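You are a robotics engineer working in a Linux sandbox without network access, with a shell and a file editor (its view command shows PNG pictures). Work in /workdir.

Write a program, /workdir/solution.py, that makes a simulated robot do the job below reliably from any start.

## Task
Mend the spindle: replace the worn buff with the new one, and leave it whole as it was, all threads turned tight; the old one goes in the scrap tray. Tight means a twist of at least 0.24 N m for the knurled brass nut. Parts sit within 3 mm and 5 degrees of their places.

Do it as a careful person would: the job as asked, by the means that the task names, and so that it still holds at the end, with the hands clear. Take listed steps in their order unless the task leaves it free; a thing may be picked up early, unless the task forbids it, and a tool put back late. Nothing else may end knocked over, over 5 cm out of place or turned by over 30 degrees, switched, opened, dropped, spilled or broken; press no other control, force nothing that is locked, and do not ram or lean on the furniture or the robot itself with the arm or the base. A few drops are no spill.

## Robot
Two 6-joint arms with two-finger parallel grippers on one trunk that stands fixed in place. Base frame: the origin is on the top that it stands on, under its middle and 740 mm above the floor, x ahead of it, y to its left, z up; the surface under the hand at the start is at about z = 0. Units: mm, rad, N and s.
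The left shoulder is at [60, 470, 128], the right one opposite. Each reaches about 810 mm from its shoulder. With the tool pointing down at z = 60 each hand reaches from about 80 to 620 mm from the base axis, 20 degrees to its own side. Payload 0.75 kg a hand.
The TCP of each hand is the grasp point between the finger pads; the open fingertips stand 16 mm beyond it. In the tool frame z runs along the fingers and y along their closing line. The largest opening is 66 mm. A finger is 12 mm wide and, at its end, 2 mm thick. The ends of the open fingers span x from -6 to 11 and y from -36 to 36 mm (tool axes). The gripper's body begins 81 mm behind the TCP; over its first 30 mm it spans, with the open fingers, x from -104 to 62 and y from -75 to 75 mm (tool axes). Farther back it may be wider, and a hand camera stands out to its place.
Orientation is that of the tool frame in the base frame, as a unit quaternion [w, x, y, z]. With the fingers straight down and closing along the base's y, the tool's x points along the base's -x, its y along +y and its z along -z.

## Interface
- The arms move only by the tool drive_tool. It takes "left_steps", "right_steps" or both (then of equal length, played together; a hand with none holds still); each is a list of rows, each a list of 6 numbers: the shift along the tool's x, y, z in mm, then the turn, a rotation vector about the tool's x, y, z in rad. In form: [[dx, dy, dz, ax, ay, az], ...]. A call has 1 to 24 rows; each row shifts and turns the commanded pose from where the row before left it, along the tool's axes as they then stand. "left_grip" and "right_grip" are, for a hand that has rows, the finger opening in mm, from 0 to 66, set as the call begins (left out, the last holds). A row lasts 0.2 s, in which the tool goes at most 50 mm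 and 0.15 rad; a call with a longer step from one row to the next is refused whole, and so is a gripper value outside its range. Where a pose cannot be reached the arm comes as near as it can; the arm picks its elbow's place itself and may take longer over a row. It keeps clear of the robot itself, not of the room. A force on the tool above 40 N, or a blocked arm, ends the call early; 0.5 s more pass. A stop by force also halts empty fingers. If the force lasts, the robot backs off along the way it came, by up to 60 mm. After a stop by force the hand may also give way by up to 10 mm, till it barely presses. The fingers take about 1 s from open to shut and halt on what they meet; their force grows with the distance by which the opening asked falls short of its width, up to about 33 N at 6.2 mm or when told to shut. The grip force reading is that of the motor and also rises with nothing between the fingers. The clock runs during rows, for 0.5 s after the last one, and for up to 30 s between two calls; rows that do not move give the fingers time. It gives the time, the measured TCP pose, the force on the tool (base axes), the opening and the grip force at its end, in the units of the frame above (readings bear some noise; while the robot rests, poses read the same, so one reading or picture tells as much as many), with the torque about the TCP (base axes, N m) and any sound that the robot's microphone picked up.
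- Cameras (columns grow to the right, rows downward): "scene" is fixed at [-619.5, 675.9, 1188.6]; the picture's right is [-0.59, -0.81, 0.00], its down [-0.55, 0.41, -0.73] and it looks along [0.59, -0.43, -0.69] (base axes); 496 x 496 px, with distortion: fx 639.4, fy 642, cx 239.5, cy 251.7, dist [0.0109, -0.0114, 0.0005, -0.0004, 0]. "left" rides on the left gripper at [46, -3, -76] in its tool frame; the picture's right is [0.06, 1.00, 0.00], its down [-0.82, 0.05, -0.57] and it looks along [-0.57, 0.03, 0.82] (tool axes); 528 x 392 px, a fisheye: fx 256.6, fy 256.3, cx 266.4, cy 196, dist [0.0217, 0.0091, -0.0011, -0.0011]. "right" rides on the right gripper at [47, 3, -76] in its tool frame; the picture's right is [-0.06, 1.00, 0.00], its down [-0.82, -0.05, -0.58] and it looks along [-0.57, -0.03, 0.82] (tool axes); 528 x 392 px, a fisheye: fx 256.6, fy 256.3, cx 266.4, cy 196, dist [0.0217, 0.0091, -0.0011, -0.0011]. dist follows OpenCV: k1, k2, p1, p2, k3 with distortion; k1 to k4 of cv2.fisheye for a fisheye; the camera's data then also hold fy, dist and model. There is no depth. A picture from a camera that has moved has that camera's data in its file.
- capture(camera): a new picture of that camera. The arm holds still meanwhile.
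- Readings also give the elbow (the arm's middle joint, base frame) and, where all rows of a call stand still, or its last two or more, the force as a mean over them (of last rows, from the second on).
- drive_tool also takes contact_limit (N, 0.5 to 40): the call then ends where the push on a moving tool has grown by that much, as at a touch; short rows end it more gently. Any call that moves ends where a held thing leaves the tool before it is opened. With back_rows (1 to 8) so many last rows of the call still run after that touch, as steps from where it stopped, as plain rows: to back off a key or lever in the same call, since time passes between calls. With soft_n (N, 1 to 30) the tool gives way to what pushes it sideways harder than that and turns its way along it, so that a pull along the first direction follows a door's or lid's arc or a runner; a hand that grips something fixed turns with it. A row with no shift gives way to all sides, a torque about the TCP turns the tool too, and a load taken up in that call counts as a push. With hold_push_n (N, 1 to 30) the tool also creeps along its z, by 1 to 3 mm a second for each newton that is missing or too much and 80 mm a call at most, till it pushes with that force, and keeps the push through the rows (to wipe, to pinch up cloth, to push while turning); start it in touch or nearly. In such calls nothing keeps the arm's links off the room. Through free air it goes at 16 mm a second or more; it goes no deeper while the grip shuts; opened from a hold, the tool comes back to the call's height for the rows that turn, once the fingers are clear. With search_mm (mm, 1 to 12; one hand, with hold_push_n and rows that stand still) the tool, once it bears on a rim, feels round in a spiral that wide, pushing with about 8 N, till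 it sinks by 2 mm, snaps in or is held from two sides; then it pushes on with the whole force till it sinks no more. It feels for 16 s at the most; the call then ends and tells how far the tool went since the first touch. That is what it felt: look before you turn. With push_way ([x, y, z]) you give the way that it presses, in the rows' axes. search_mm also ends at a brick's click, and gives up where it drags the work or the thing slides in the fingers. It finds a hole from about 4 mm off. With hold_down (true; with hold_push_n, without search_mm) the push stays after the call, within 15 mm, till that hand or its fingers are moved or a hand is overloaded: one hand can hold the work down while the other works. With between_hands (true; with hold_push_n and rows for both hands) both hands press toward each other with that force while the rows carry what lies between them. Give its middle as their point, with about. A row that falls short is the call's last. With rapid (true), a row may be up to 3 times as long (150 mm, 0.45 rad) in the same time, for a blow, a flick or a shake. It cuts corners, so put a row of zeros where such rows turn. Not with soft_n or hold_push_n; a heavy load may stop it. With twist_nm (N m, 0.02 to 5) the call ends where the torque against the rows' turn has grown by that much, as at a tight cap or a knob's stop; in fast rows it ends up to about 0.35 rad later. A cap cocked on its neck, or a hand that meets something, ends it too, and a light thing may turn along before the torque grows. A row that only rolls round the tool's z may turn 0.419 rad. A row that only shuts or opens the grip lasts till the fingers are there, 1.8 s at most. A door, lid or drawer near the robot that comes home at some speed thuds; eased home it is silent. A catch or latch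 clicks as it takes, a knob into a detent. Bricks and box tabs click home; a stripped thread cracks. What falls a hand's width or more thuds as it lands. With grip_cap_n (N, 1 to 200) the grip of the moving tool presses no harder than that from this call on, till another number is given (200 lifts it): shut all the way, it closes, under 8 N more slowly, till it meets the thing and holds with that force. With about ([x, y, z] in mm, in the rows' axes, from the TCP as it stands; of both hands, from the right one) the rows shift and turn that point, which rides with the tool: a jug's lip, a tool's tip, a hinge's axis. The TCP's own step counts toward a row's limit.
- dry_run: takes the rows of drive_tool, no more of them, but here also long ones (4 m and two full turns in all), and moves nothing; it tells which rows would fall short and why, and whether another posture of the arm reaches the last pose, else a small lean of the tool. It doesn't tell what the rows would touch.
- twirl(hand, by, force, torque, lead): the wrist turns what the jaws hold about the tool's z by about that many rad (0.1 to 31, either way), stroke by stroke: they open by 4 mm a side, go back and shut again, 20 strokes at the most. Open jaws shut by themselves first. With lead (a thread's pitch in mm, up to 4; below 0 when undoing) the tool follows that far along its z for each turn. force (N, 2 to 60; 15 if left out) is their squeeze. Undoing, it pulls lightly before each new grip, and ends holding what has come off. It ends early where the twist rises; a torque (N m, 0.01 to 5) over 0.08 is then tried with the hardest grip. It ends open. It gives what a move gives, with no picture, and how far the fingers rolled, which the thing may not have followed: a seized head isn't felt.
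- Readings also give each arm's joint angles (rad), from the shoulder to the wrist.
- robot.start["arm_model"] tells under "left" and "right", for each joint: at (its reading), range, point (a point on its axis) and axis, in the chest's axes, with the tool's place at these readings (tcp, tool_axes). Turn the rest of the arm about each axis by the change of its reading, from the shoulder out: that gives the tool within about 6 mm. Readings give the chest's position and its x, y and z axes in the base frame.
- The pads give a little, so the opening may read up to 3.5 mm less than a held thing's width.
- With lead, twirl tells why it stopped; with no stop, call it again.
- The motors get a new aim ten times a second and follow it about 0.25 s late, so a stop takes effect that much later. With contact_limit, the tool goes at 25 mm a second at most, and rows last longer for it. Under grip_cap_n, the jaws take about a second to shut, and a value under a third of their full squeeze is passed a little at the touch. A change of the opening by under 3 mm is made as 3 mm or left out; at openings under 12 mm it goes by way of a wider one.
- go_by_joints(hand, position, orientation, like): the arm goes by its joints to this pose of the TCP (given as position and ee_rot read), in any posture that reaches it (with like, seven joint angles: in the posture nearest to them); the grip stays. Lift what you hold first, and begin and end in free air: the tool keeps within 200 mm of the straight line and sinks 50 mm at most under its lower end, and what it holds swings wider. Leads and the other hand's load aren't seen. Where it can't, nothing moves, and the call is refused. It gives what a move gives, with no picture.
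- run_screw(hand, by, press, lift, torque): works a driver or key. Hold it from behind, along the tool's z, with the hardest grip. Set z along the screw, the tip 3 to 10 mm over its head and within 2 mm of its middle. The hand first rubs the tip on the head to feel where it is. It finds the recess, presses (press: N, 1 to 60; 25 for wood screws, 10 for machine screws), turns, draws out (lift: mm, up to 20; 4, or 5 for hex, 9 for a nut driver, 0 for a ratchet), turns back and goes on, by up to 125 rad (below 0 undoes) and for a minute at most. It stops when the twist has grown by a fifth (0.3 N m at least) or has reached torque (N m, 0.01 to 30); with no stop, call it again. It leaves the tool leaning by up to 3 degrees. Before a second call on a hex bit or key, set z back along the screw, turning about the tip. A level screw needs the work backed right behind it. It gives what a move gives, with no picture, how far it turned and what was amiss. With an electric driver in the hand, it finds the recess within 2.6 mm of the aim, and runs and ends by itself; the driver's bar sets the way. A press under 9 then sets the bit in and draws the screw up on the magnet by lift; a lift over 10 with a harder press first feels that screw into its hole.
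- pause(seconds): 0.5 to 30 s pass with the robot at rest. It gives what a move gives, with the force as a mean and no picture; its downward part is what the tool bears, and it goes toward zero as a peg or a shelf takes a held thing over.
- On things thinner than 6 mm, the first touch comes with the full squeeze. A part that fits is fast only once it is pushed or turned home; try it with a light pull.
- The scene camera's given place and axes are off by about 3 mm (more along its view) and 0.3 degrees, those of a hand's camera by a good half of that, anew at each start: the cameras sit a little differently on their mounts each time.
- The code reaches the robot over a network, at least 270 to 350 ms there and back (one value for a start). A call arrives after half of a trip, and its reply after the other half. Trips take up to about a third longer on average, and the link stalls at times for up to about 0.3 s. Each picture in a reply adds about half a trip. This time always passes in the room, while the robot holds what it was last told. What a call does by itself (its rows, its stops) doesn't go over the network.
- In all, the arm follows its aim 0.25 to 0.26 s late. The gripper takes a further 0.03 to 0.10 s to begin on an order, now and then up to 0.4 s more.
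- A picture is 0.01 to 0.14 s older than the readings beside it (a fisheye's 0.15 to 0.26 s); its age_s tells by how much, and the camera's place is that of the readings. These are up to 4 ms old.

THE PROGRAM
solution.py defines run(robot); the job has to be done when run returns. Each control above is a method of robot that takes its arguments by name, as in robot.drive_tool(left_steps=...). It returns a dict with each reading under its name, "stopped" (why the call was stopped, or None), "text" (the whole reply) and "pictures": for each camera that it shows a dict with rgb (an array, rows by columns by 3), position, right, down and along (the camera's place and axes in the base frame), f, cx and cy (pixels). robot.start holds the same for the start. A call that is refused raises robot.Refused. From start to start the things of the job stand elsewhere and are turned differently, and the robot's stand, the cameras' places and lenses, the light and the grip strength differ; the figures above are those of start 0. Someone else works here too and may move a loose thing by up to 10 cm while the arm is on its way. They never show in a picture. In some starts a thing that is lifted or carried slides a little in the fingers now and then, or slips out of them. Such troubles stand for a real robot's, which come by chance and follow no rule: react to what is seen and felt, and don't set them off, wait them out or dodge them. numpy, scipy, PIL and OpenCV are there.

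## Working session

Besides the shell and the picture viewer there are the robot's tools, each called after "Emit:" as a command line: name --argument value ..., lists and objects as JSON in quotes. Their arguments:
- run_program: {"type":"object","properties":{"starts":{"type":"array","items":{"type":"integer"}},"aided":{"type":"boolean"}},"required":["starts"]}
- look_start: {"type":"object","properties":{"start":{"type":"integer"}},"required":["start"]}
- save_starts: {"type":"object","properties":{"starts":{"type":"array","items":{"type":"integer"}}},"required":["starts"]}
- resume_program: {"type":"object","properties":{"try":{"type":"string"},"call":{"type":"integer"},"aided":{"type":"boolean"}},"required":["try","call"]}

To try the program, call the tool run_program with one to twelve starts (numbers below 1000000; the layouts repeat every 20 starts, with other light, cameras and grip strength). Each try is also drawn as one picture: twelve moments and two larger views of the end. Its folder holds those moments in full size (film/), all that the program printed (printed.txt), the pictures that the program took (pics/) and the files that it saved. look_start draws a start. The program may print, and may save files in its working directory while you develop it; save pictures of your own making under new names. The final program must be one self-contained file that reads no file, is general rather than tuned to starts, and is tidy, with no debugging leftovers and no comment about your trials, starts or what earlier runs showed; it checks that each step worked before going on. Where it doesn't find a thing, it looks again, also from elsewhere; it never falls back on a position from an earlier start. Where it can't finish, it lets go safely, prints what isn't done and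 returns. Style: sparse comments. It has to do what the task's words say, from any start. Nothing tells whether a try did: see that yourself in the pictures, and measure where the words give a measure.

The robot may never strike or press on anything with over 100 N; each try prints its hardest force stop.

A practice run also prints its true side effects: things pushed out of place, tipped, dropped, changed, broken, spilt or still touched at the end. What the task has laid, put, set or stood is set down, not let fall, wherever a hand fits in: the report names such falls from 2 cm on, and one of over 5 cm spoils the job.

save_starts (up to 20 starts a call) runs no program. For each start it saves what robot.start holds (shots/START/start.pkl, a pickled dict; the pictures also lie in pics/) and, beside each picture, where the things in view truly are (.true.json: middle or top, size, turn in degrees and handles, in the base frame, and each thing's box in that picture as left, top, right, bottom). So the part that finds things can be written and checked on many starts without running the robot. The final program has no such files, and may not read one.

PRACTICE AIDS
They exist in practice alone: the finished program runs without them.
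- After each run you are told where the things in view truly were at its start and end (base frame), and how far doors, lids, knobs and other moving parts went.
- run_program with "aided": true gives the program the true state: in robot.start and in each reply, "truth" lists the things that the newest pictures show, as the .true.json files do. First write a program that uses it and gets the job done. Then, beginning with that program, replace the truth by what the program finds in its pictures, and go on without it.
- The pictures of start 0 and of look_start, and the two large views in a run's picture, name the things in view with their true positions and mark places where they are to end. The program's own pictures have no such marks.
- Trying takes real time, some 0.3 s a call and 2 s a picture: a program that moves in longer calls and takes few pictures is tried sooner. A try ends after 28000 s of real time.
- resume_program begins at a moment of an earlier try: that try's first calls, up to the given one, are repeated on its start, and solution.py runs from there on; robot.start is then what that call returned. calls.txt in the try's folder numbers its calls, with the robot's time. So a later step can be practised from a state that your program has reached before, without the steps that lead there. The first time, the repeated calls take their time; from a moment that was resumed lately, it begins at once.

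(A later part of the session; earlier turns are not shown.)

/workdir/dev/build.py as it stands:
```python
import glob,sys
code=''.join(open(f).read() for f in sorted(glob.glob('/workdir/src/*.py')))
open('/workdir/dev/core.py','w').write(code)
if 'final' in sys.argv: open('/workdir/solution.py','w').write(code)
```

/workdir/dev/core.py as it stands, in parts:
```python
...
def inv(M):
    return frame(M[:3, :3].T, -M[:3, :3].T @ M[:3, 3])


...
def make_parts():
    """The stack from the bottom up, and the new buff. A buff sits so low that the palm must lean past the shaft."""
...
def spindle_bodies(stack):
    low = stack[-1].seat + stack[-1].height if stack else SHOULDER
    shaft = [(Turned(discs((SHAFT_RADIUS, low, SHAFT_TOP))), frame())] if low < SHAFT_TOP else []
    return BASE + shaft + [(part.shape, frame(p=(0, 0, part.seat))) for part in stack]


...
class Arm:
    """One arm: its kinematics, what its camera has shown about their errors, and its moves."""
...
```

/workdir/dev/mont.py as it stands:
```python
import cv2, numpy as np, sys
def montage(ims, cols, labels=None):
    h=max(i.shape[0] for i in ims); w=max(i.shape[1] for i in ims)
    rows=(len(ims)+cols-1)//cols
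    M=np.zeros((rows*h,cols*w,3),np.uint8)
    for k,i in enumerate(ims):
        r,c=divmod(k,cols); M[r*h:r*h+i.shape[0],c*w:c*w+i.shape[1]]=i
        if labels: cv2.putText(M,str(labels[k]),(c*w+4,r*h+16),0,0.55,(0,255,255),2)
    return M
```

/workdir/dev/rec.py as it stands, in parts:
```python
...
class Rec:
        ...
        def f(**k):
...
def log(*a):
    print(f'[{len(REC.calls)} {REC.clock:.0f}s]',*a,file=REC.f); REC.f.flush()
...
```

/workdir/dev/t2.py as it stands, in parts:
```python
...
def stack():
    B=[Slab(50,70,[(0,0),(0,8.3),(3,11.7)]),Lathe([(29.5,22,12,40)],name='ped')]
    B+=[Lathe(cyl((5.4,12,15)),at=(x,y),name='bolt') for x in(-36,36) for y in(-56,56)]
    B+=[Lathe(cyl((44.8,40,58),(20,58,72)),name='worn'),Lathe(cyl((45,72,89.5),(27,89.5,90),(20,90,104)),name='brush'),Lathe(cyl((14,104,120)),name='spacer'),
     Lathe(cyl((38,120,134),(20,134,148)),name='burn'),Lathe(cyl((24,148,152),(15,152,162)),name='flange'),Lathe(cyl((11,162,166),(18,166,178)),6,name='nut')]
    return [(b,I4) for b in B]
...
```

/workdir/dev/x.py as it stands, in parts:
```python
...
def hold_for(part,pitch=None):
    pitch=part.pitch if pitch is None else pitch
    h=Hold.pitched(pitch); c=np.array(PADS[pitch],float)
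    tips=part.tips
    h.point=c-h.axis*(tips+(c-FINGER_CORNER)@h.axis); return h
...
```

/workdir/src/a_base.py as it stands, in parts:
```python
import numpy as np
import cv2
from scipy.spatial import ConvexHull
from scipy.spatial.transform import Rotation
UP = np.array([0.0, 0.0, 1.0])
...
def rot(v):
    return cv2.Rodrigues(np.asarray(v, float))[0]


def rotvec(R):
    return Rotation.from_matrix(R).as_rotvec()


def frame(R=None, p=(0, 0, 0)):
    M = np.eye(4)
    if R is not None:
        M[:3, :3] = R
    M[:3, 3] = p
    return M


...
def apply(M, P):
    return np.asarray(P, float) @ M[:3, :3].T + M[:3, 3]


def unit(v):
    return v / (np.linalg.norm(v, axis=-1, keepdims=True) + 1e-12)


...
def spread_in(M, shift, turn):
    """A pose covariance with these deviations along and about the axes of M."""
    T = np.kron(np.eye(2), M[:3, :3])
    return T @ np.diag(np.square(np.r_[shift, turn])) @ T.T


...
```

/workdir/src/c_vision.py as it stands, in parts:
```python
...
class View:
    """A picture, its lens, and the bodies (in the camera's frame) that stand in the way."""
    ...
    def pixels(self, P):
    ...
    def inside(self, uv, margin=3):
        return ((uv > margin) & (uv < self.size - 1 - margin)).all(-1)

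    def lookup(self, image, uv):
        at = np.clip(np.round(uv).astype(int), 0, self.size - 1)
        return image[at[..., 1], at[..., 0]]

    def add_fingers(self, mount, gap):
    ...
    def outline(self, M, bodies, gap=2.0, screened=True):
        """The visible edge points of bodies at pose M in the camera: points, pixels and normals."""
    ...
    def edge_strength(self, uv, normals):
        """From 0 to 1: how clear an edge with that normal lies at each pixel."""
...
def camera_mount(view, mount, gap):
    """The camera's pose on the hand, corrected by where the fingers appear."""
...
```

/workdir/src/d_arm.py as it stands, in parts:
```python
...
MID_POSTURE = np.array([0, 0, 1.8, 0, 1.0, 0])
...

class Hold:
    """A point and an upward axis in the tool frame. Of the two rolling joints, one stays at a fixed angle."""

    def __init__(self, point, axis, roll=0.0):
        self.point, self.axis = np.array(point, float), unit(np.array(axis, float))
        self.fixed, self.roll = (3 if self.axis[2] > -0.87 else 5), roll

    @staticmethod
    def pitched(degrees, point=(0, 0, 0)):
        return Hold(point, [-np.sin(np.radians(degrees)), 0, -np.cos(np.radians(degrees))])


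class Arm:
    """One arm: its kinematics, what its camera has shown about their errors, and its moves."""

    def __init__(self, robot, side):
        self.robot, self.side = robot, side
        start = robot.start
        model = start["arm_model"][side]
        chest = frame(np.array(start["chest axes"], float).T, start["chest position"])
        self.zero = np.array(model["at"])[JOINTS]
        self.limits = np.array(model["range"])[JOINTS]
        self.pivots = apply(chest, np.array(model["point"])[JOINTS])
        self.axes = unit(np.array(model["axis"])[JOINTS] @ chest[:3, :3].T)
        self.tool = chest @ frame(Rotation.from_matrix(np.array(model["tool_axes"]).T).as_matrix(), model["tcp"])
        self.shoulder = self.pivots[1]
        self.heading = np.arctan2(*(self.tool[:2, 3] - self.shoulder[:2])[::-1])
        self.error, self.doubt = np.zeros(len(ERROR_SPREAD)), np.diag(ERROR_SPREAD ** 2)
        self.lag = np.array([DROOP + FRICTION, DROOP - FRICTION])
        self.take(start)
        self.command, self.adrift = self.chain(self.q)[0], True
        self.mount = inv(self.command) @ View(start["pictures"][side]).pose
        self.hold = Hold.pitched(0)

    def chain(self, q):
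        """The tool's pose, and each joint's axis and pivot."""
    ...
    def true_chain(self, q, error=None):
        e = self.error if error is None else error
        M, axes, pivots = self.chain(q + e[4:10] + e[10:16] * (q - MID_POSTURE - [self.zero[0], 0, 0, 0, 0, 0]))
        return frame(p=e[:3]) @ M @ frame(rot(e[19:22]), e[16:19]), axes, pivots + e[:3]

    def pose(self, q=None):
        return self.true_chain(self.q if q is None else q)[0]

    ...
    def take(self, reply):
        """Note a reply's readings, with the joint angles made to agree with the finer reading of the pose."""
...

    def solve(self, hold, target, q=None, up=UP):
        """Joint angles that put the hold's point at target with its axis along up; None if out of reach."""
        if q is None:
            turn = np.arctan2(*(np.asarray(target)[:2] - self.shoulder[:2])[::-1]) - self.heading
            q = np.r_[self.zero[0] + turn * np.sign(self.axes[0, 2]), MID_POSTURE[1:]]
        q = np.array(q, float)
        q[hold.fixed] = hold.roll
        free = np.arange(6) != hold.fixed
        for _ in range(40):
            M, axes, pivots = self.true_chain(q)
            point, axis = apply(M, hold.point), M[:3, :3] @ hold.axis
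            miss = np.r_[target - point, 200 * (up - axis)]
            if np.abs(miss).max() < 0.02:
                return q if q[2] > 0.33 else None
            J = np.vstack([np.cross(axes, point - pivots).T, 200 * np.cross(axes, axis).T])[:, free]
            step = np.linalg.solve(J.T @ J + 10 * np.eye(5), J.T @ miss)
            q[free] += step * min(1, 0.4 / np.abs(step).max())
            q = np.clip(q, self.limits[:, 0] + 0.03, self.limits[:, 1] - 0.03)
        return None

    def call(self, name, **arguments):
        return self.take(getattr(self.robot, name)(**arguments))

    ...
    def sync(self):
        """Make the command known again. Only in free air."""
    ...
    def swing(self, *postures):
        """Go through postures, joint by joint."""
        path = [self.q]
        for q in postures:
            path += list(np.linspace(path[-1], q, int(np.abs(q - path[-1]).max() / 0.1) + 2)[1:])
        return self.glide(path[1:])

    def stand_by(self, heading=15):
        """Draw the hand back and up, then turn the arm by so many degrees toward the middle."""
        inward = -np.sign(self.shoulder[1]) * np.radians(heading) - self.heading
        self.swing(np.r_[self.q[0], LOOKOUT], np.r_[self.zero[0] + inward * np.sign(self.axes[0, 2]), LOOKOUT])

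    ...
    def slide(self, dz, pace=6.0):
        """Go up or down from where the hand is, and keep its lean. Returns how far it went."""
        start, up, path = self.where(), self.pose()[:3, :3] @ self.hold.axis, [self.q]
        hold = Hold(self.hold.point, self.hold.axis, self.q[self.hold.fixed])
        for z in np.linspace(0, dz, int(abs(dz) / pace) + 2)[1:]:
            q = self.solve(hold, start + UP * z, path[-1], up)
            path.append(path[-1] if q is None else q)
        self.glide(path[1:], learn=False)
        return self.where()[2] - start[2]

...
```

View /workdir/view/a.png

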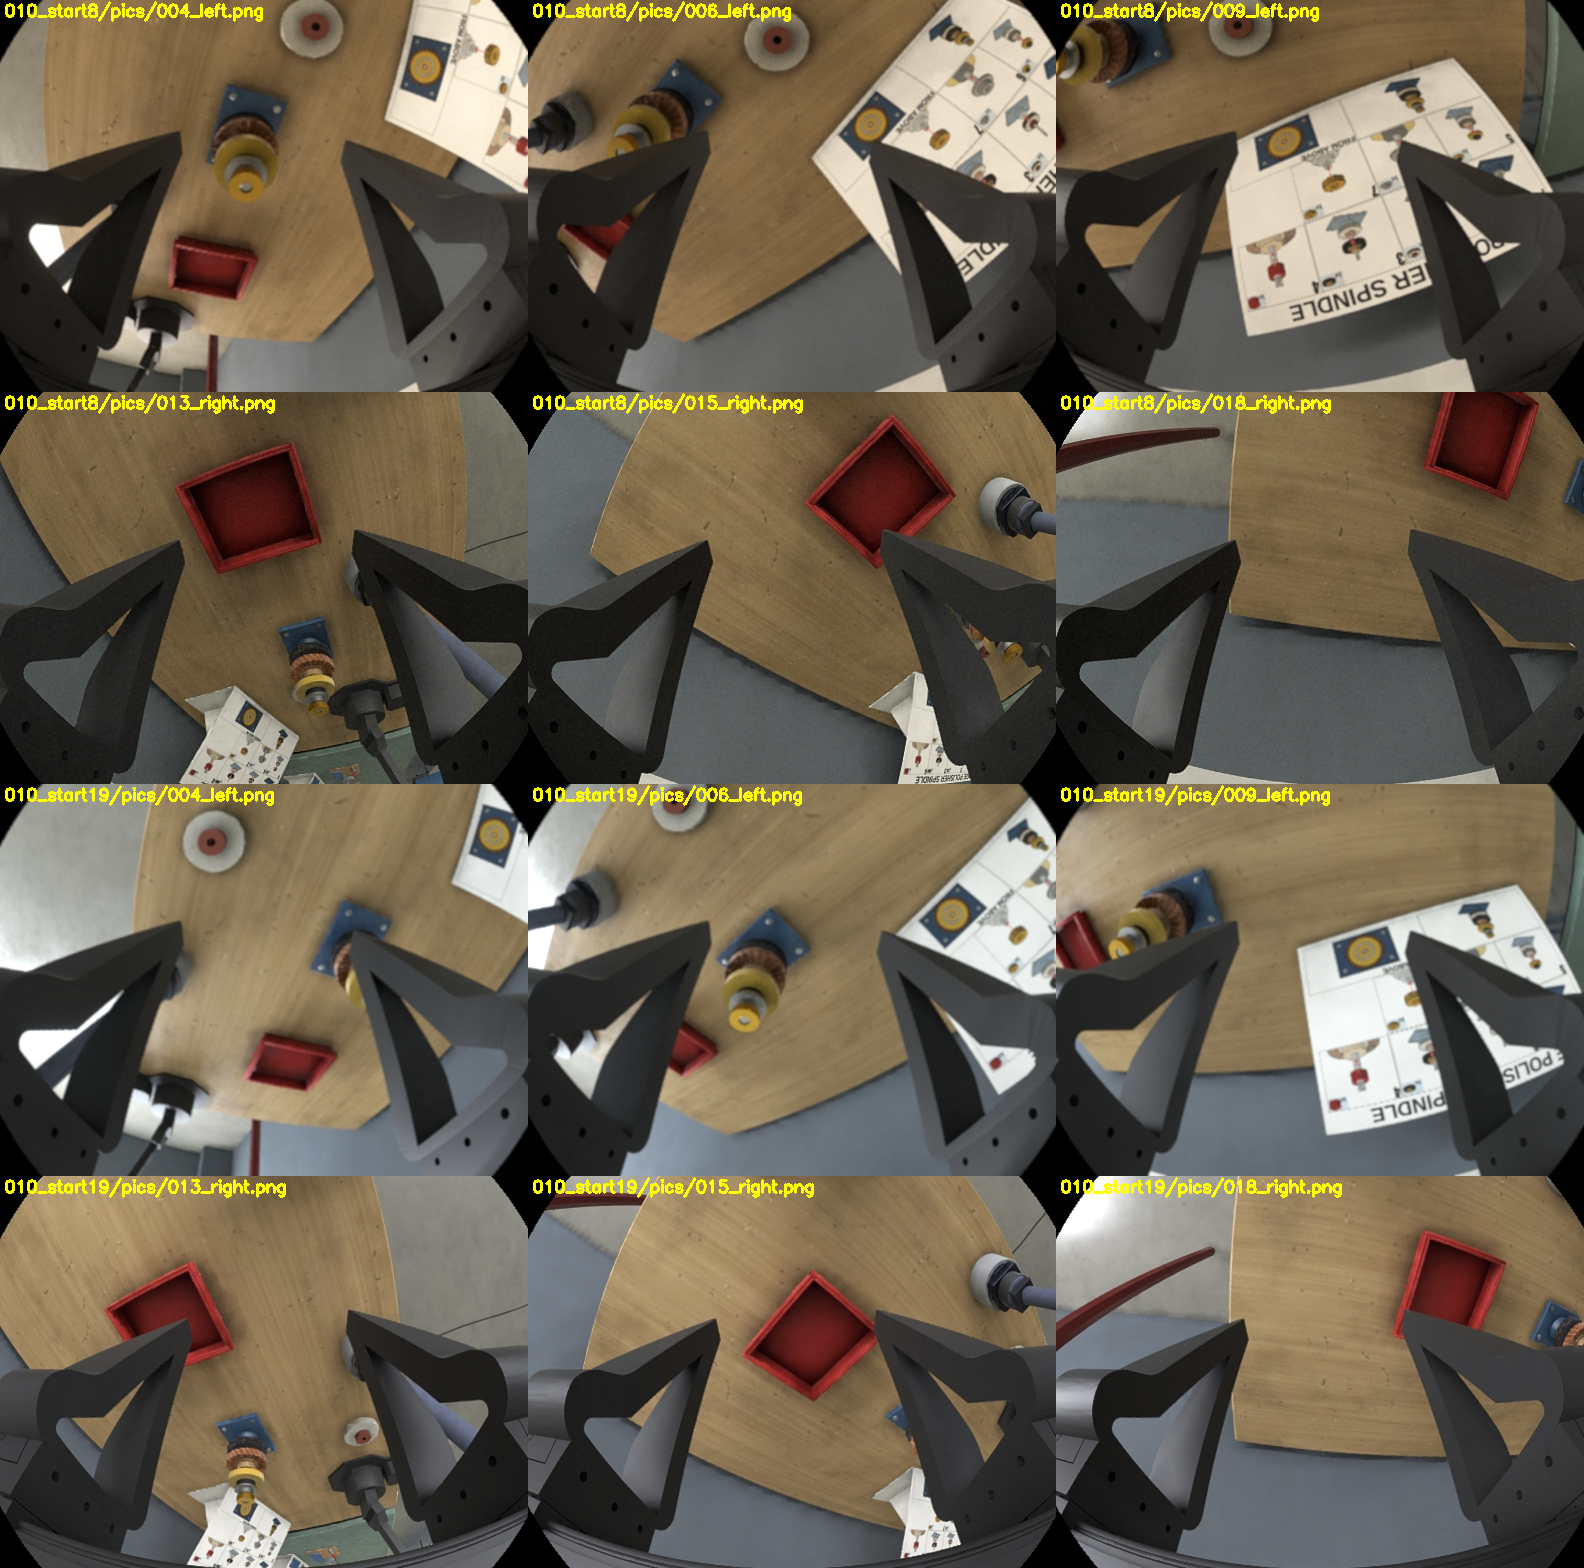

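```bash
cd /workdir
cat >> src/c_vision.py <<'E'


def grid(low, high, step):
    x, y = np.meshgrid(*[np.arange(a, b + step / 2, step) for a, b in zip(low, high)], indexing="ij")
    return np.stack([x, y, 0 * x], -1)


TABLE = grid((-100, -600), (700, 600), 5.0)


def hues(view):
    """Each pixel's colour against that of the table top: the logarithms of brightness, red share and blue share."""
    r, g, b = np.moveaxis(np.log(cv2.GaussianBlur(view.rgb.astype(np.float32), (0, 0), 1.2) + 4), 2, 0)
    colours = np.dstack([g, r - g, b - g])
    seen, uv = view.sees(grid((60, -480), (420, 480), 10.0))
    table = view.lookup(colours, uv)[seen] if seen.sum() > 50 else colours[~view.mask]
    warm = (table[:, 1] - table[:, 2] > 0.3) & (table[:, 1] < 0.7)
    return colours - np.median(table[warm] if warm.sum() > 20 else table, 0)


def bare_wood(view):
    light, red, blue = np.moveaxis(view.hues, 2, 0)
    return (light > -0.8) & (light < 0.6) & (np.abs(red) < 0.11) & (np.abs(blue) < 0.2) & ~view.mask


def red_paint(view):
    return (view.hues[..., 1] > 0.45) & (view.hues[..., 2] > -0.1) & ~view.mask


def scan(view, bodies, around, reach):
    """Likely places of upright bodies on the table within reach of a point, the likeliest first."""
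    found = []
    for centre in around + grid((-reach, -reach), (reach, reach), 50.0).reshape(-1, 3):
        M = inv(view.pose) @ frame(p=centre)
        far = np.linalg.norm(M[:3, 3])
        if far < 900 + 900 * (not view.fisheye) and view.inside(view.pixels(M[:3, 3]), -20):
            size = far / view.focus[0]
            P, _, normals = view.outline(M, bodies, max(5 * size, 4.0), screened=False)
            shifts = grid((-25, -25), (25, 25), max(1.8 * size, 1.5)).reshape(-1, 1, 3)
            score = view.edge_strength(view.pixels(apply(M, P + shifts)), normals).mean(1)
            found.append((score.max(), centre + shifts[score.argmax(), 0]))
    return [place for _, place in sorted(found, key=lambda f: -f[0])]
E
python3 - <<'E'
s=open('/workdir/src/c_vision.py').read()
s=s.replace('''    def lookup(self, image, uv):''','''    def sees(self, points):
        """Which points of the room lie in the picture and clear of the fingers, and their pixels."""
        uv = self.pixels(apply(inv(self.pose), points))
        return self.inside(uv) & ~self.lookup(self.mask, uv), uv

    def lookup(self, image, uv):''')
open('/workdir/src/c_vision.py','w').write(s)
E
python3 dev/build.py
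cat > dev/t11.py <<'E'
import sys; sys.path.insert(0,'/workdir/dev')
from x import *
from mont import montage
import glob,time
def load(d):
    st,calls=pickle.load(open(d+'/calls.pkl','rb'))
    class R: start=st
    arms={h:Arm(R,h) for h in('left','right')}; views=[]
    for h,a in arms.items(): a.mount=camera_mount(View(st['pictures'][h]),a.mount,a.gap)[0]
    for n,k,r in calls:
        if n!='capture':
            for a in arms.values(): a.take(r)
        elif k['camera']!='scene':
            a=arms[k['camera']]; v=View(r['pictures'][a.side]); v.pose=a.pose()@a.mount; v.add_fingers(a.mount,a.gap); v.hues=hues(v); views.append(v)
    return {t['name']:np.array(t['centre']) for t in st['truth'] if 'centre' in t},views
if __name__=='__main__':
    ims=[]
    for d in sorted(glob.glob('runs/010_*')):
        tr,views=load(d)
        for v in (views[1],views[4]):
            im=v.rgb[...,::-1].copy(); w=bare_wood(v); im[w]=im[w]*.5+np.array([0,120,0]); im[red_paint(v)]=(255,0,255); ims.append(cv2.resize(im,None,fx=.6,fy=.6,interpolation=cv2.INTER_AREA))
    cv2.imwrite('view/a.png',montage(ims,6,['']*len(ims)))
E
python3 dev/t11.py
```

```text
(no output)
```

View /workdir/view/a.png

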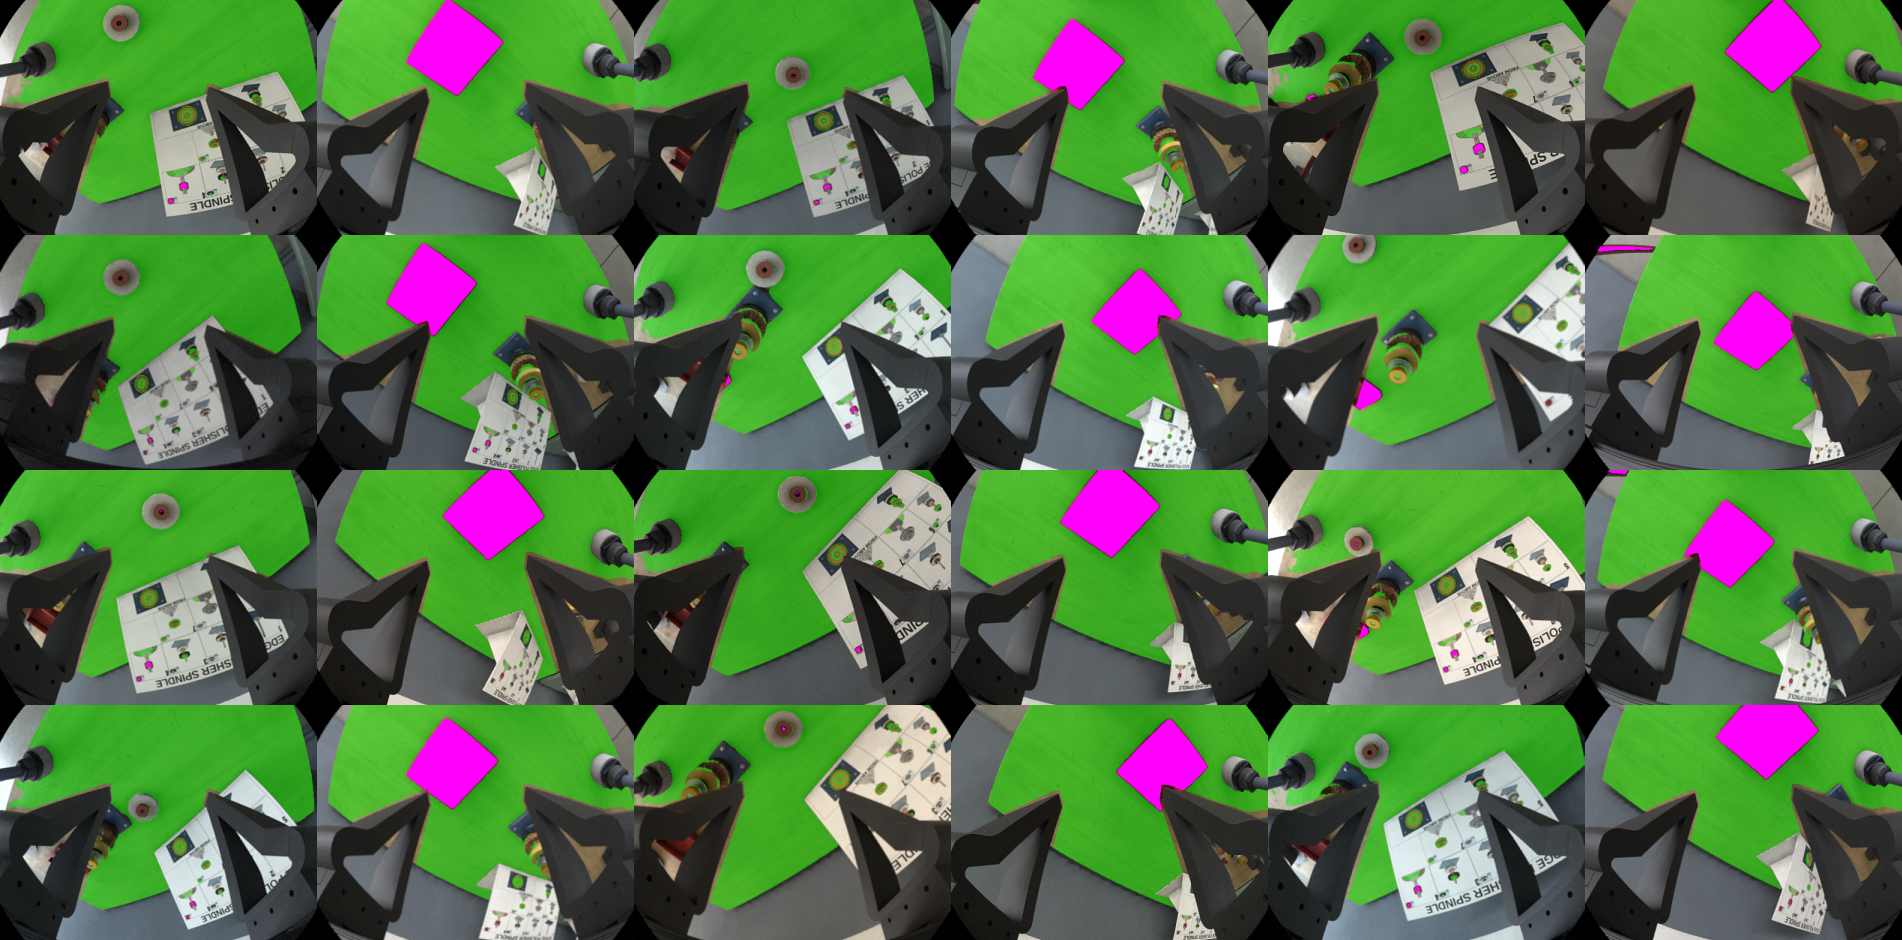

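```bash
cd /workdir; cat > dev/t12.py <<'E'
from t11 import *
stack,new=make_parts(); B=spindle_bodies(stack); NB=[(new.shape,frame())]
for d in sorted(glob.glob('runs/010_*')):
    tr,views=load(d); s=tr['clamping flange']*[1,1,0]; out=[]; t=time.time()
    for i in (0,1,3,4):
        v=views[i]; C=inv(v.pose); best=None
        for p in scan(v,B,np.array([250,0,0]),250)[:3]:
            f=Fit(v,B,C@frame(p=p),spread_in(C,(10,10,10),(.06,.06,.08)),widths=(4,3,2,1.5,1.2))
            if best is None or f.support*np.sqrt(f.count)>best.support*np.sqrt(best.count): best=f
        e=apply(v.pose,best.pose[:3,3])-s
        out.append('%.2f/%d e%.0f'%(best.support,best.count,np.hypot(*e[:2])))
    t1=time.time()-t; o2=[]
    for i in (0,1,2):
        v=views[i]; C=inv(v.pose); fs=[]
        for p in scan(v,NB,np.array([200,200,0]),250)[:4]:
            f=Fit(v,NB,C@frame(p=p),spread_in(C,(10,10,8),(.05,.05,.05)),widths=(3,2,1.5,1.2)); T=v.pose@f.pose
            e=np.hypot(*(T[:3,3]-tr['buff'])[:2])
            ang=np.linspace(0,6.28,24); ring=np.c_[np.cos(ang),np.sin(ang),0*ang]
            seen,uv=v.sees(apply(T,ring*34+UP*18)); h=np.median(v.lookup(v.hues,uv),0)
            fs.append((f.support,e,h))
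        g=[f for f in fs if f[1]<45]; b=[f[0] for f in fs if f[1]>=45]
        g=max(g,key=lambda f:f[0]) if g else None
        o2.append(('%.2f e%.0f %s'%g if g else '-')+' x%.2f'%max(b+[0]))
    print(d[9:],'%.1fs'%t1,out,'\n      ',o2)
E
python3 dev/t12.py
```

```text
start1 5.2s ['0.86/1217 e9', '0.83/330 e7', '0.87/1223 e10', '0.30/1193 e243'] 
       ['0.98 e16 [ 0.28 -0.15  0.25] x0.52', '0.93 e19 [ 0.27 -0.15  0.25] x0.54', '- x0.59']
start10 4.6s ['0.83/1237 e47', '0.89/212 e51', '0.88/1216 e17', '0.89/994 e11'] 
       ['0.90 e32 [ 0.24 -0.15  0.24] x0.54', '0.80 e34 [ 0.21 -0.15  0.25] x0.46', '0.82 e31 [ 0.2  -0.14  0.23] x0.58']
start15 4.7s ['0.87/1045 e31', '0.87/842 e35', '0.83/1250 e25', '0.30/1204 e188'] 
       ['0.83 e33 [ 0.15 -0.14  0.22] x0.51', '0.98 e33 [ 0.14 -0.14  0.23] x0.58', '0.80 e35 [ 0.14 -0.14  0.21] x0.46']
start17 4.5s ['0.78/1272 e14', '0.74/507 e19', '0.88/1151 e23', '0.89/975 e16'] 
       ['0.82 e27 [ 0.29 -0.15  0.24] x0.46', '0.91 e22 [ 0.28 -0.15  0.25] x0.51', '0.81 e24 [ 0.28 -0.15  0.24] x0.00']
start18 4.5s ['0.83/888 e29', '0.46/762 e25', '0.86/1325 e13', '0.32/1197 e316'] 
       ['0.86 e32 [ 0.25 -0.15  0.24] x0.47', '0.92 e27 [ 0.29 -0.15  0.25] x0.54', '0.78 e28 [ 0.29 -0.15  0.25] x0.48']
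start19 4.7s ['0.82/499 e17', '0.75/1102 e13', '0.88/1349 e17', '0.26/941 e366'] 
       ['0.83 e14 [ 0.23 -0.14  0.24] x0.43', '0.67 e14 [ 0.28 -0.15  0.25] x0.43', '- x0.42']
start2 4.6s ['0.84/1136 e35', '0.30/1168 e209', '0.88/1222 e5', '0.36/1184 e191'] 
       ['0.81 e32 [ 0.27 -0.15  0.23] x0.45', '0.84 e28 [ 0.24 -0.15  0.24] x0.49', '0.91 e23 [ 0.23 -0.15  0.23] x0.48']
start5 5.1s ['0.88/1138 e20', '0.36/1186 e200', '0.89/1231 e24', '0.32/1275 e223'] 
       ['0.87 e18 [ 0.33 -0.15  0.23] x0.51', '1.00 e11 [ 0.27 -0.14  0.23] x0.52', '0.98 e7 [ 0.31 -0.14  0.22] x0.51']
start6 5.1s ['0.84/974 e10', '0.84/969 e8', '0.88/1288 e19', '0.85/598 e9'] 
       ['0.84 e12 [ 0.23 -0.15  0.24] x0.53', '0.87 e10 [ 0.28 -0.15  0.25] x0.53', '0.96 e10 [ 0.24 -0.14  0.24] x0.44']
start7 4.5s ['0.82/1239 e4', '0.78/695 e11', '0.81/1241 e19', '0.78/598 e18'] 
       ['0.85 e2 [-0.57 -0.17  0.31] x0.59', '0.88 e9 [ 0.17 -0.14  0.23] x0.50', '0.90 e17 [ 0.16 -0.14  0.23] x0.51']
start8 5.0s ['0.83/959 e45', '0.77/719 e40', '0.88/1290 e17', '0.39/1209 e224'] 
       ['- x0.77', '0.82 e38 [ 0.14 -0.15  0.23] x0.42', '0.94 e32 [ 0.21 -0.15  0.23] x0.41']
start9 4.9s ['0.83/1094 e8', '0.79/344 e10', '0.88/1197 e7', '0.38/1169 e171'] 
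       ['0.94 e10 [ 0.16 -0.14  0.22] x0.44', '0.88 e7 [ 0.18 -0.14  0.24] x0.45', '0.83 e12 [ 0.19 -0.15  0.24] x0.44']
```

```bash
cd /workdir
python3 - <<'E'
s=open('/workdir/src/d_arm.py').read()
a=s.index('class Hold:'); b=s.index('class Arm:')
s=s[:a]+'''class Hold:
    """A point and an upward axis in the tool frame.

    That leaves one freedom. Either a rolling joint keeps a fixed angle, or the hand leans aside by swing.
    """

    def __init__(self, point, axis, swing=0.0):
        self.point, self.axis = np.array(point, float), unit(np.array(axis, float))
        self.swing, self.roll = swing, 0.0
        self.fixed = None if swing else 3 if self.axis[2] > -0.87 else 5

    @staticmethod
    def pitched(degrees, swing=0.0):
        return Hold((0, 0, 0), [-np.sin(np.radians(degrees)), 0, -np.cos(np.radians(degrees))], swing)

    def but(self, **changes):
        other = copy.copy(self)
        vars(other).update(changes)
        return other


'''+s[b:]
a=s.index('    def solve('); b=s.index('    def call(')
s=s[:a]+'''    def bearing(self, target):
        return np.arctan2(*(np.asarray(target)[:2] - self.shoulder[:2])[::-1])

    def outward(self, target, swing=0.0):
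        return rot(UP * (self.bearing(target) + swing))[:, 0]

    def solve(self, hold, target, q=None, up=UP):
        """Joint angles that put the hold's point at target with its axis along up; None if out of reach."""
        if q is None:
            q = np.r_[self.zero[0] + (self.bearing(target) - self.heading) * np.sign(self.axes[0, 2]), MID_POSTURE[1:]]
        q = np.array(q, float)
        free = np.arange(6) != hold.fixed
        q[~free] = hold.roll
        aside, weight = np.cross(UP, self.outward(target, hold.swing)), 200.0 * free.all()
        for _ in range(40):
            M, axes, pivots = self.true_chain(q)
            point, axis = apply(M, hold.point), M[:3, :3] @ hold.axis
            miss = np.r_[target - point, 200 * (up - axis), -weight * M[:3, 2] @ aside]
            if np.abs(miss).max() < 0.02:
                return q if q[2] > 0.33 else None
            J = np.c_[np.cross(axes, point - pivots), 200 * np.cross(axes, axis), weight * np.cross(axes, M[:3, 2]) @ aside]
            step = np.linalg.solve(J[free] @ J[free].T + 10 * np.eye(free.sum()), J[free] @ miss)
            q[free] += step * min(1, 0.4 / np.abs(step).max())
            q = np.clip(q, self.limits[:, 0] + 0.03, self.limits[:, 1] - 0.03)
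        return None

'''+s[b:]
s=s.replace("        self.heading = np.arctan2(*(self.tool[:2, 3] - self.shoulder[:2])[::-1])\n","        self.heading = self.bearing(self.tool[:3, 3])\n")
s=s.replace("        hold = Hold(self.hold.point, self.hold.axis, self.q[self.hold.fixed])\n","        hold = self.hold.but(roll=self.q[self.hold.fixed or 0])\n")
open('/workdir/src/d_arm.py','w').write(s)
s=open('/workdir/src/a_base.py').read()
open('/workdir/src/a_base.py','w').write(s.replace("import numpy as np\nimport cv2\n","import copy\n\nimport cv2\nimport numpy as np\n"))
E
cat > solution.py <<'E'
import sys; sys.path.insert(0,'/workdir/dev')
from x import *
def run(robot):
    a=Arm(robot,'left'); a.sync(); a.stand_by(45); new=make_parts()[1]; first=True
    for pitch,sw in((42,0),(42,.6),(42,1.0),(42,1.5),(20,0),(0,0)):
        o=[]
        for r in(160,180,200,220,240,260,280,300):
            h=hold_for(new,pitch); h=Hold(h.point,h.axis,sw); p=a.shoulder*[1,1,0]+np.array([.707,-.707,0])*r
            qs=[a.solve(h,p+UP*200)]
            for z in range(180,-11,-19): qs.append(None if qs[-1] is None else a.solve(h,p+UP*z,qs[-1]))
            if qs[-1] is None: o.append(f'{r}:ik'); continue
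            qs=list(np.linspace(a.q,qs[0],9)[1:-1])+qs; P=[a.command]+[a.chain(q)[0] for q in qs]
            rows=[np.r_[s[:3,3],rotvec(s[:3,:3])].tolist() for s in [inv(x)@y for x,y in zip(P,P[1:])]]
            t=robot.dry_run(left_steps=rows)['text']
            open('dry.txt','a').write(f'{pitch} {sw} {r} {np.round(qs[-1],2)} {t[:260]!r}\n')
E
python3 dev/build.py
```

```text
(no output)
```

Emit:
run_program --starts '[4]' --aided true

```text
start 4: the program ran to its end; ended at 20 s after 48 calls; force stops 0; side effects: none; picture: runs/011_start4/film.png
truly, at the start (base frame, mm): buff middle [175.0, 236.0, 16.0], turned 46.0 degrees; round horsehair brush middle [310.0, 100.0, 88.0], turned -90.0 degrees; felt burnisher middle [310.0, 100.0, 134.0], turned -90.0 degrees; clamping flange middle [310.0, 100.0, 155.0], turned -90.0 degrees; knurled brass nut middle [310.0, 100.0, 170.0], turned -90.0 degrees; worn buff middle [310.0, 100.0, 56.0], turned -90.0 degrees; scrap tray top [320.0, -230.0, 4.0], turned -90.0 degrees; scrap tray middle [320.0, -230.0, 18.0], turned -90.0 degrees; leaflet middle [488.0, 500.0, 133.0], turned -95.0 degrees
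truly, at the end (base frame, mm): buff middle [175.0, 236.0, 16.0], turned 46.0 degrees; round horsehair brush middle [310.0, 100.0, 88.0], turned -90.0 degrees; felt burnisher middle [310.0, 100.0, 134.0], turned -90.0 degrees; clamping flange middle [310.0, 100.0, 155.0], turned -90.0 degrees; knurled brass nut middle [310.0, 100.0, 170.0], turned -90.0 degrees; worn buff middle [310.0, 100.0, 56.0], turned -90.0 degrees; scrap tray top [320.0, -230.0, 4.0], turned -90.0 degrees; scrap tray middle [320.0, -230.0, 18.0], turned -90.0 degrees; leaflet middle [488.0, 500.0, 133.0], turned -95.0 degrees
```

```bash
cd /workdir; d=$(ls -d runs/* | tail -1); cut -c1-190 $d/dry.txt | sed 's/  */ /g'
```

```text
42 0 200 [ 0.79 -0.66 3.08 0. -0.01 -0. ] "left hand would fall short: row 18, 19 (row 18: the arm would meet the robot's body; short by 19.0 mm and 0.0 rad; no clear posture reaches th
42 0 220 [ 0.79 -0.51 3.02 0. -0.1 -0. ] "left hand would fall short: row 18, 19 (row 18: the arm would meet the robot's body; short by 17.0 mm and 0.0 rad; no clear posture reaches th
42 0 240 [ 0.79 -0.4 2.96 0. -0.15 -0. ] 'every row is in reach'
42 0 260 [ 0.79 -0.31 2.9 0. -0.18 -0. ] 'every row is in reach'
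42 0 280 [ 0.79 -0.24 2.84 0. -0.19 -0. ] 'every row is in reach'
42 0 300 [ 0.79 -0.17 2.77 0. -0.19 -0. ] 'every row is in reach'
42 0.6 160 [ 1.82 -0.47 3. -0.97 0.95 2.36] "left hand would fall short: row 16, 17, 18, 19 (row 16: the arm would meet the robot's body; short by 7.0 mm and 0.0 rad; no clear posture r
42 0.6 180 [ 1.65 -0.4 2.96 -1.08 0.85 2.32] "left hand would fall short: row 17, 18, 19 (row 17: the arm would meet the robot's body; short by 5.0 mm and 0.0 rad; no clear posture reach
42 0.6 200 [ 1.52 -0.34 2.92 -1.18 0.78 2.31] "left hand would fall short: row 19 (row 19: the arm would meet the robot's body; short by 19.0 mm and 0.0 rad; no clear posture reaches the 
42 0.6 220 [ 1.42 -0.28 2.87 -1.27 0.72 2.3 ] 'every row is in reach'
42 0.6 240 [ 1.34 -0.22 2.82 -1.33 0.68 2.29] 'every row is in reach'
42 0.6 260 [ 1.27 -0.16 2.76 -1.37 0.65 2.28] 'every row is in reach'
42 0.6 280 [ 1.22 -0.11 2.7 -1.4 0.62 2.26] 'every row is in reach'
42 0.6 300 [ 1.18 -0.06 2.64 -1.42 0.6 2.24] 'every row is in reach'
42 1.0 160 [ 1.72 -0.23 2.83 -0.82 1.03 2.54] "left hand would fall short: row 16, 17, 18, 19 (row 16: the arm would meet the robot's body; short by 5.0 mm and 0.0 rad; no clear posture r
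42 1.0 180 [ 1.62 -0.19 2.79 -0.88 0.99 2.5 ] "left hand would fall short: row 17, 18, 19 (row 17: the arm would meet the robot's body; short by 8.0 mm and 0.0 rad; no clear posture reach
42 1.0 200 [ 1.53 -0.15 2.74 -0.94 0.96 2.47] "left hand would fall short: row 19 (row 19: the arm would meet the robot's body; short by 13.0 mm and 0.0 rad; no clear posture reaches the 
42 1.0 220 [ 1.46 -0.1 2.69 -0.98 0.93 2.43] 'every row is in reach'
42 1.0 240 [ 1.4 -0.06 2.64 -1.01 0.91 2.4 ] 'every row is in reach'
42 1.0 260 [ 1.34 -0.01 2.58 -1.03 0.89 2.37] 'every row is in reach'
42 1.0 280 [ 1.3 0.03 2.52 -1.05 0.88 2.33] 'every row is in reach'
42 1.0 300 [ 1.26 0.07 2.46 -1.06 0.87 2.3 ] 'every row is in reach'
42 1.5 160 [ 1.53 -0.05 2.63 -0.61 1.15 2.67] "left hand would fall short: row 17, 18, 19 (row 17: the arm would meet the robot's body; short by 17.0 mm and 0.0 rad; no clear posture reac
42 1.5 180 [ 1.46 -0.01 2.58 -0.65 1.14 2.63] 'every row is in reach'
42 1.5 200 [ 1.41 0.03 2.52 -0.68 1.14 2.59] 'every row is in reach'
42 1.5 220 [ 1.36 0.07 2.47 -0.7 1.13 2.56] 'every row is in reach'
42 1.5 240 [ 1.32 0.11 2.4 -0.72 1.13 2.52] 'every row is in reach'
42 1.5 260 [ 1.29 0.15 2.34 -0.73 1.13 2.49] 'every row is in reach'
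42 1.5 280 [ 1.26 0.19 2.27 -0.74 1.14 2.45] 'every row is in reach'
42 1.5 300 [ 1.23 0.23 2.21 -0.75 1.15 2.42] 'every row is in reach'
20 0 160 [ 0.79 -0.7 2.91 -0. 0.58 0. ] "left hand would fall short: row 19 (row 19: the arm would meet the robot's body; short by 8.0 mm and 0.0 rad; no clear posture reaches the las
20 0 180 [ 0.79 -0.59 2.86 -0. 0.52 0. ] "left hand would fall short: row 19 (row 19: the arm would meet the robot's body; short by 8.0 mm and 0.0 rad; no clear posture reaches the las
20 0 200 [ 0.79 -0.48 2.81 -0. 0.47 0. ] 'every row is in reach'
20 0 220 [ 0.79 -0.4 2.75 -0. 0.44 0. ] 'every row is in reach'
20 0 240 [ 0.79 -0.32 2.69 -0. 0.42 0. ] 'every row is in reach'
20 0 260 [ 0.79 -0.24 2.62 -0. 0.41 0. ] 'every row is in reach'
20 0 280 [ 0.79 -0.18 2.56 -0. 0.41 0. ] 'every row is in reach'
20 0 300 [ 0.79 -0.12 2.49 -0. 0.42 0. ] 'every row is in reach'
0 0 160 [ 0.79 -0.4 2.7 -0. 0.84 0. ] 'every row is in reach'
0 0 180 [ 0.79 -0.32 2.64 -0. 0.82 0. ] 'every row is in reach'
0 0 200 [ 0.79 -0.25 2.58 -0. 0.81 0. ] 'every row is in reach'
0 0 220 [ 0.79 -0.18 2.52 -0. 0.81 0. ] 'every row is in reach'
0 0 240 [ 0.79 -0.12 2.45 -0. 0.81 0. ] 'every row is in reach'
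0 0 260 [ 0.79 -0.06 2.38 -0. 0.82 0. ] 'every row is in reach'
0 0 280 [ 0.79 -0. 2.31 -0. 0.83 0. ] 'every row is in reach'
0 0 300 [ 0.79 0.05 2.24 -0. 0.85 0. ] 'every row is in reach'
```

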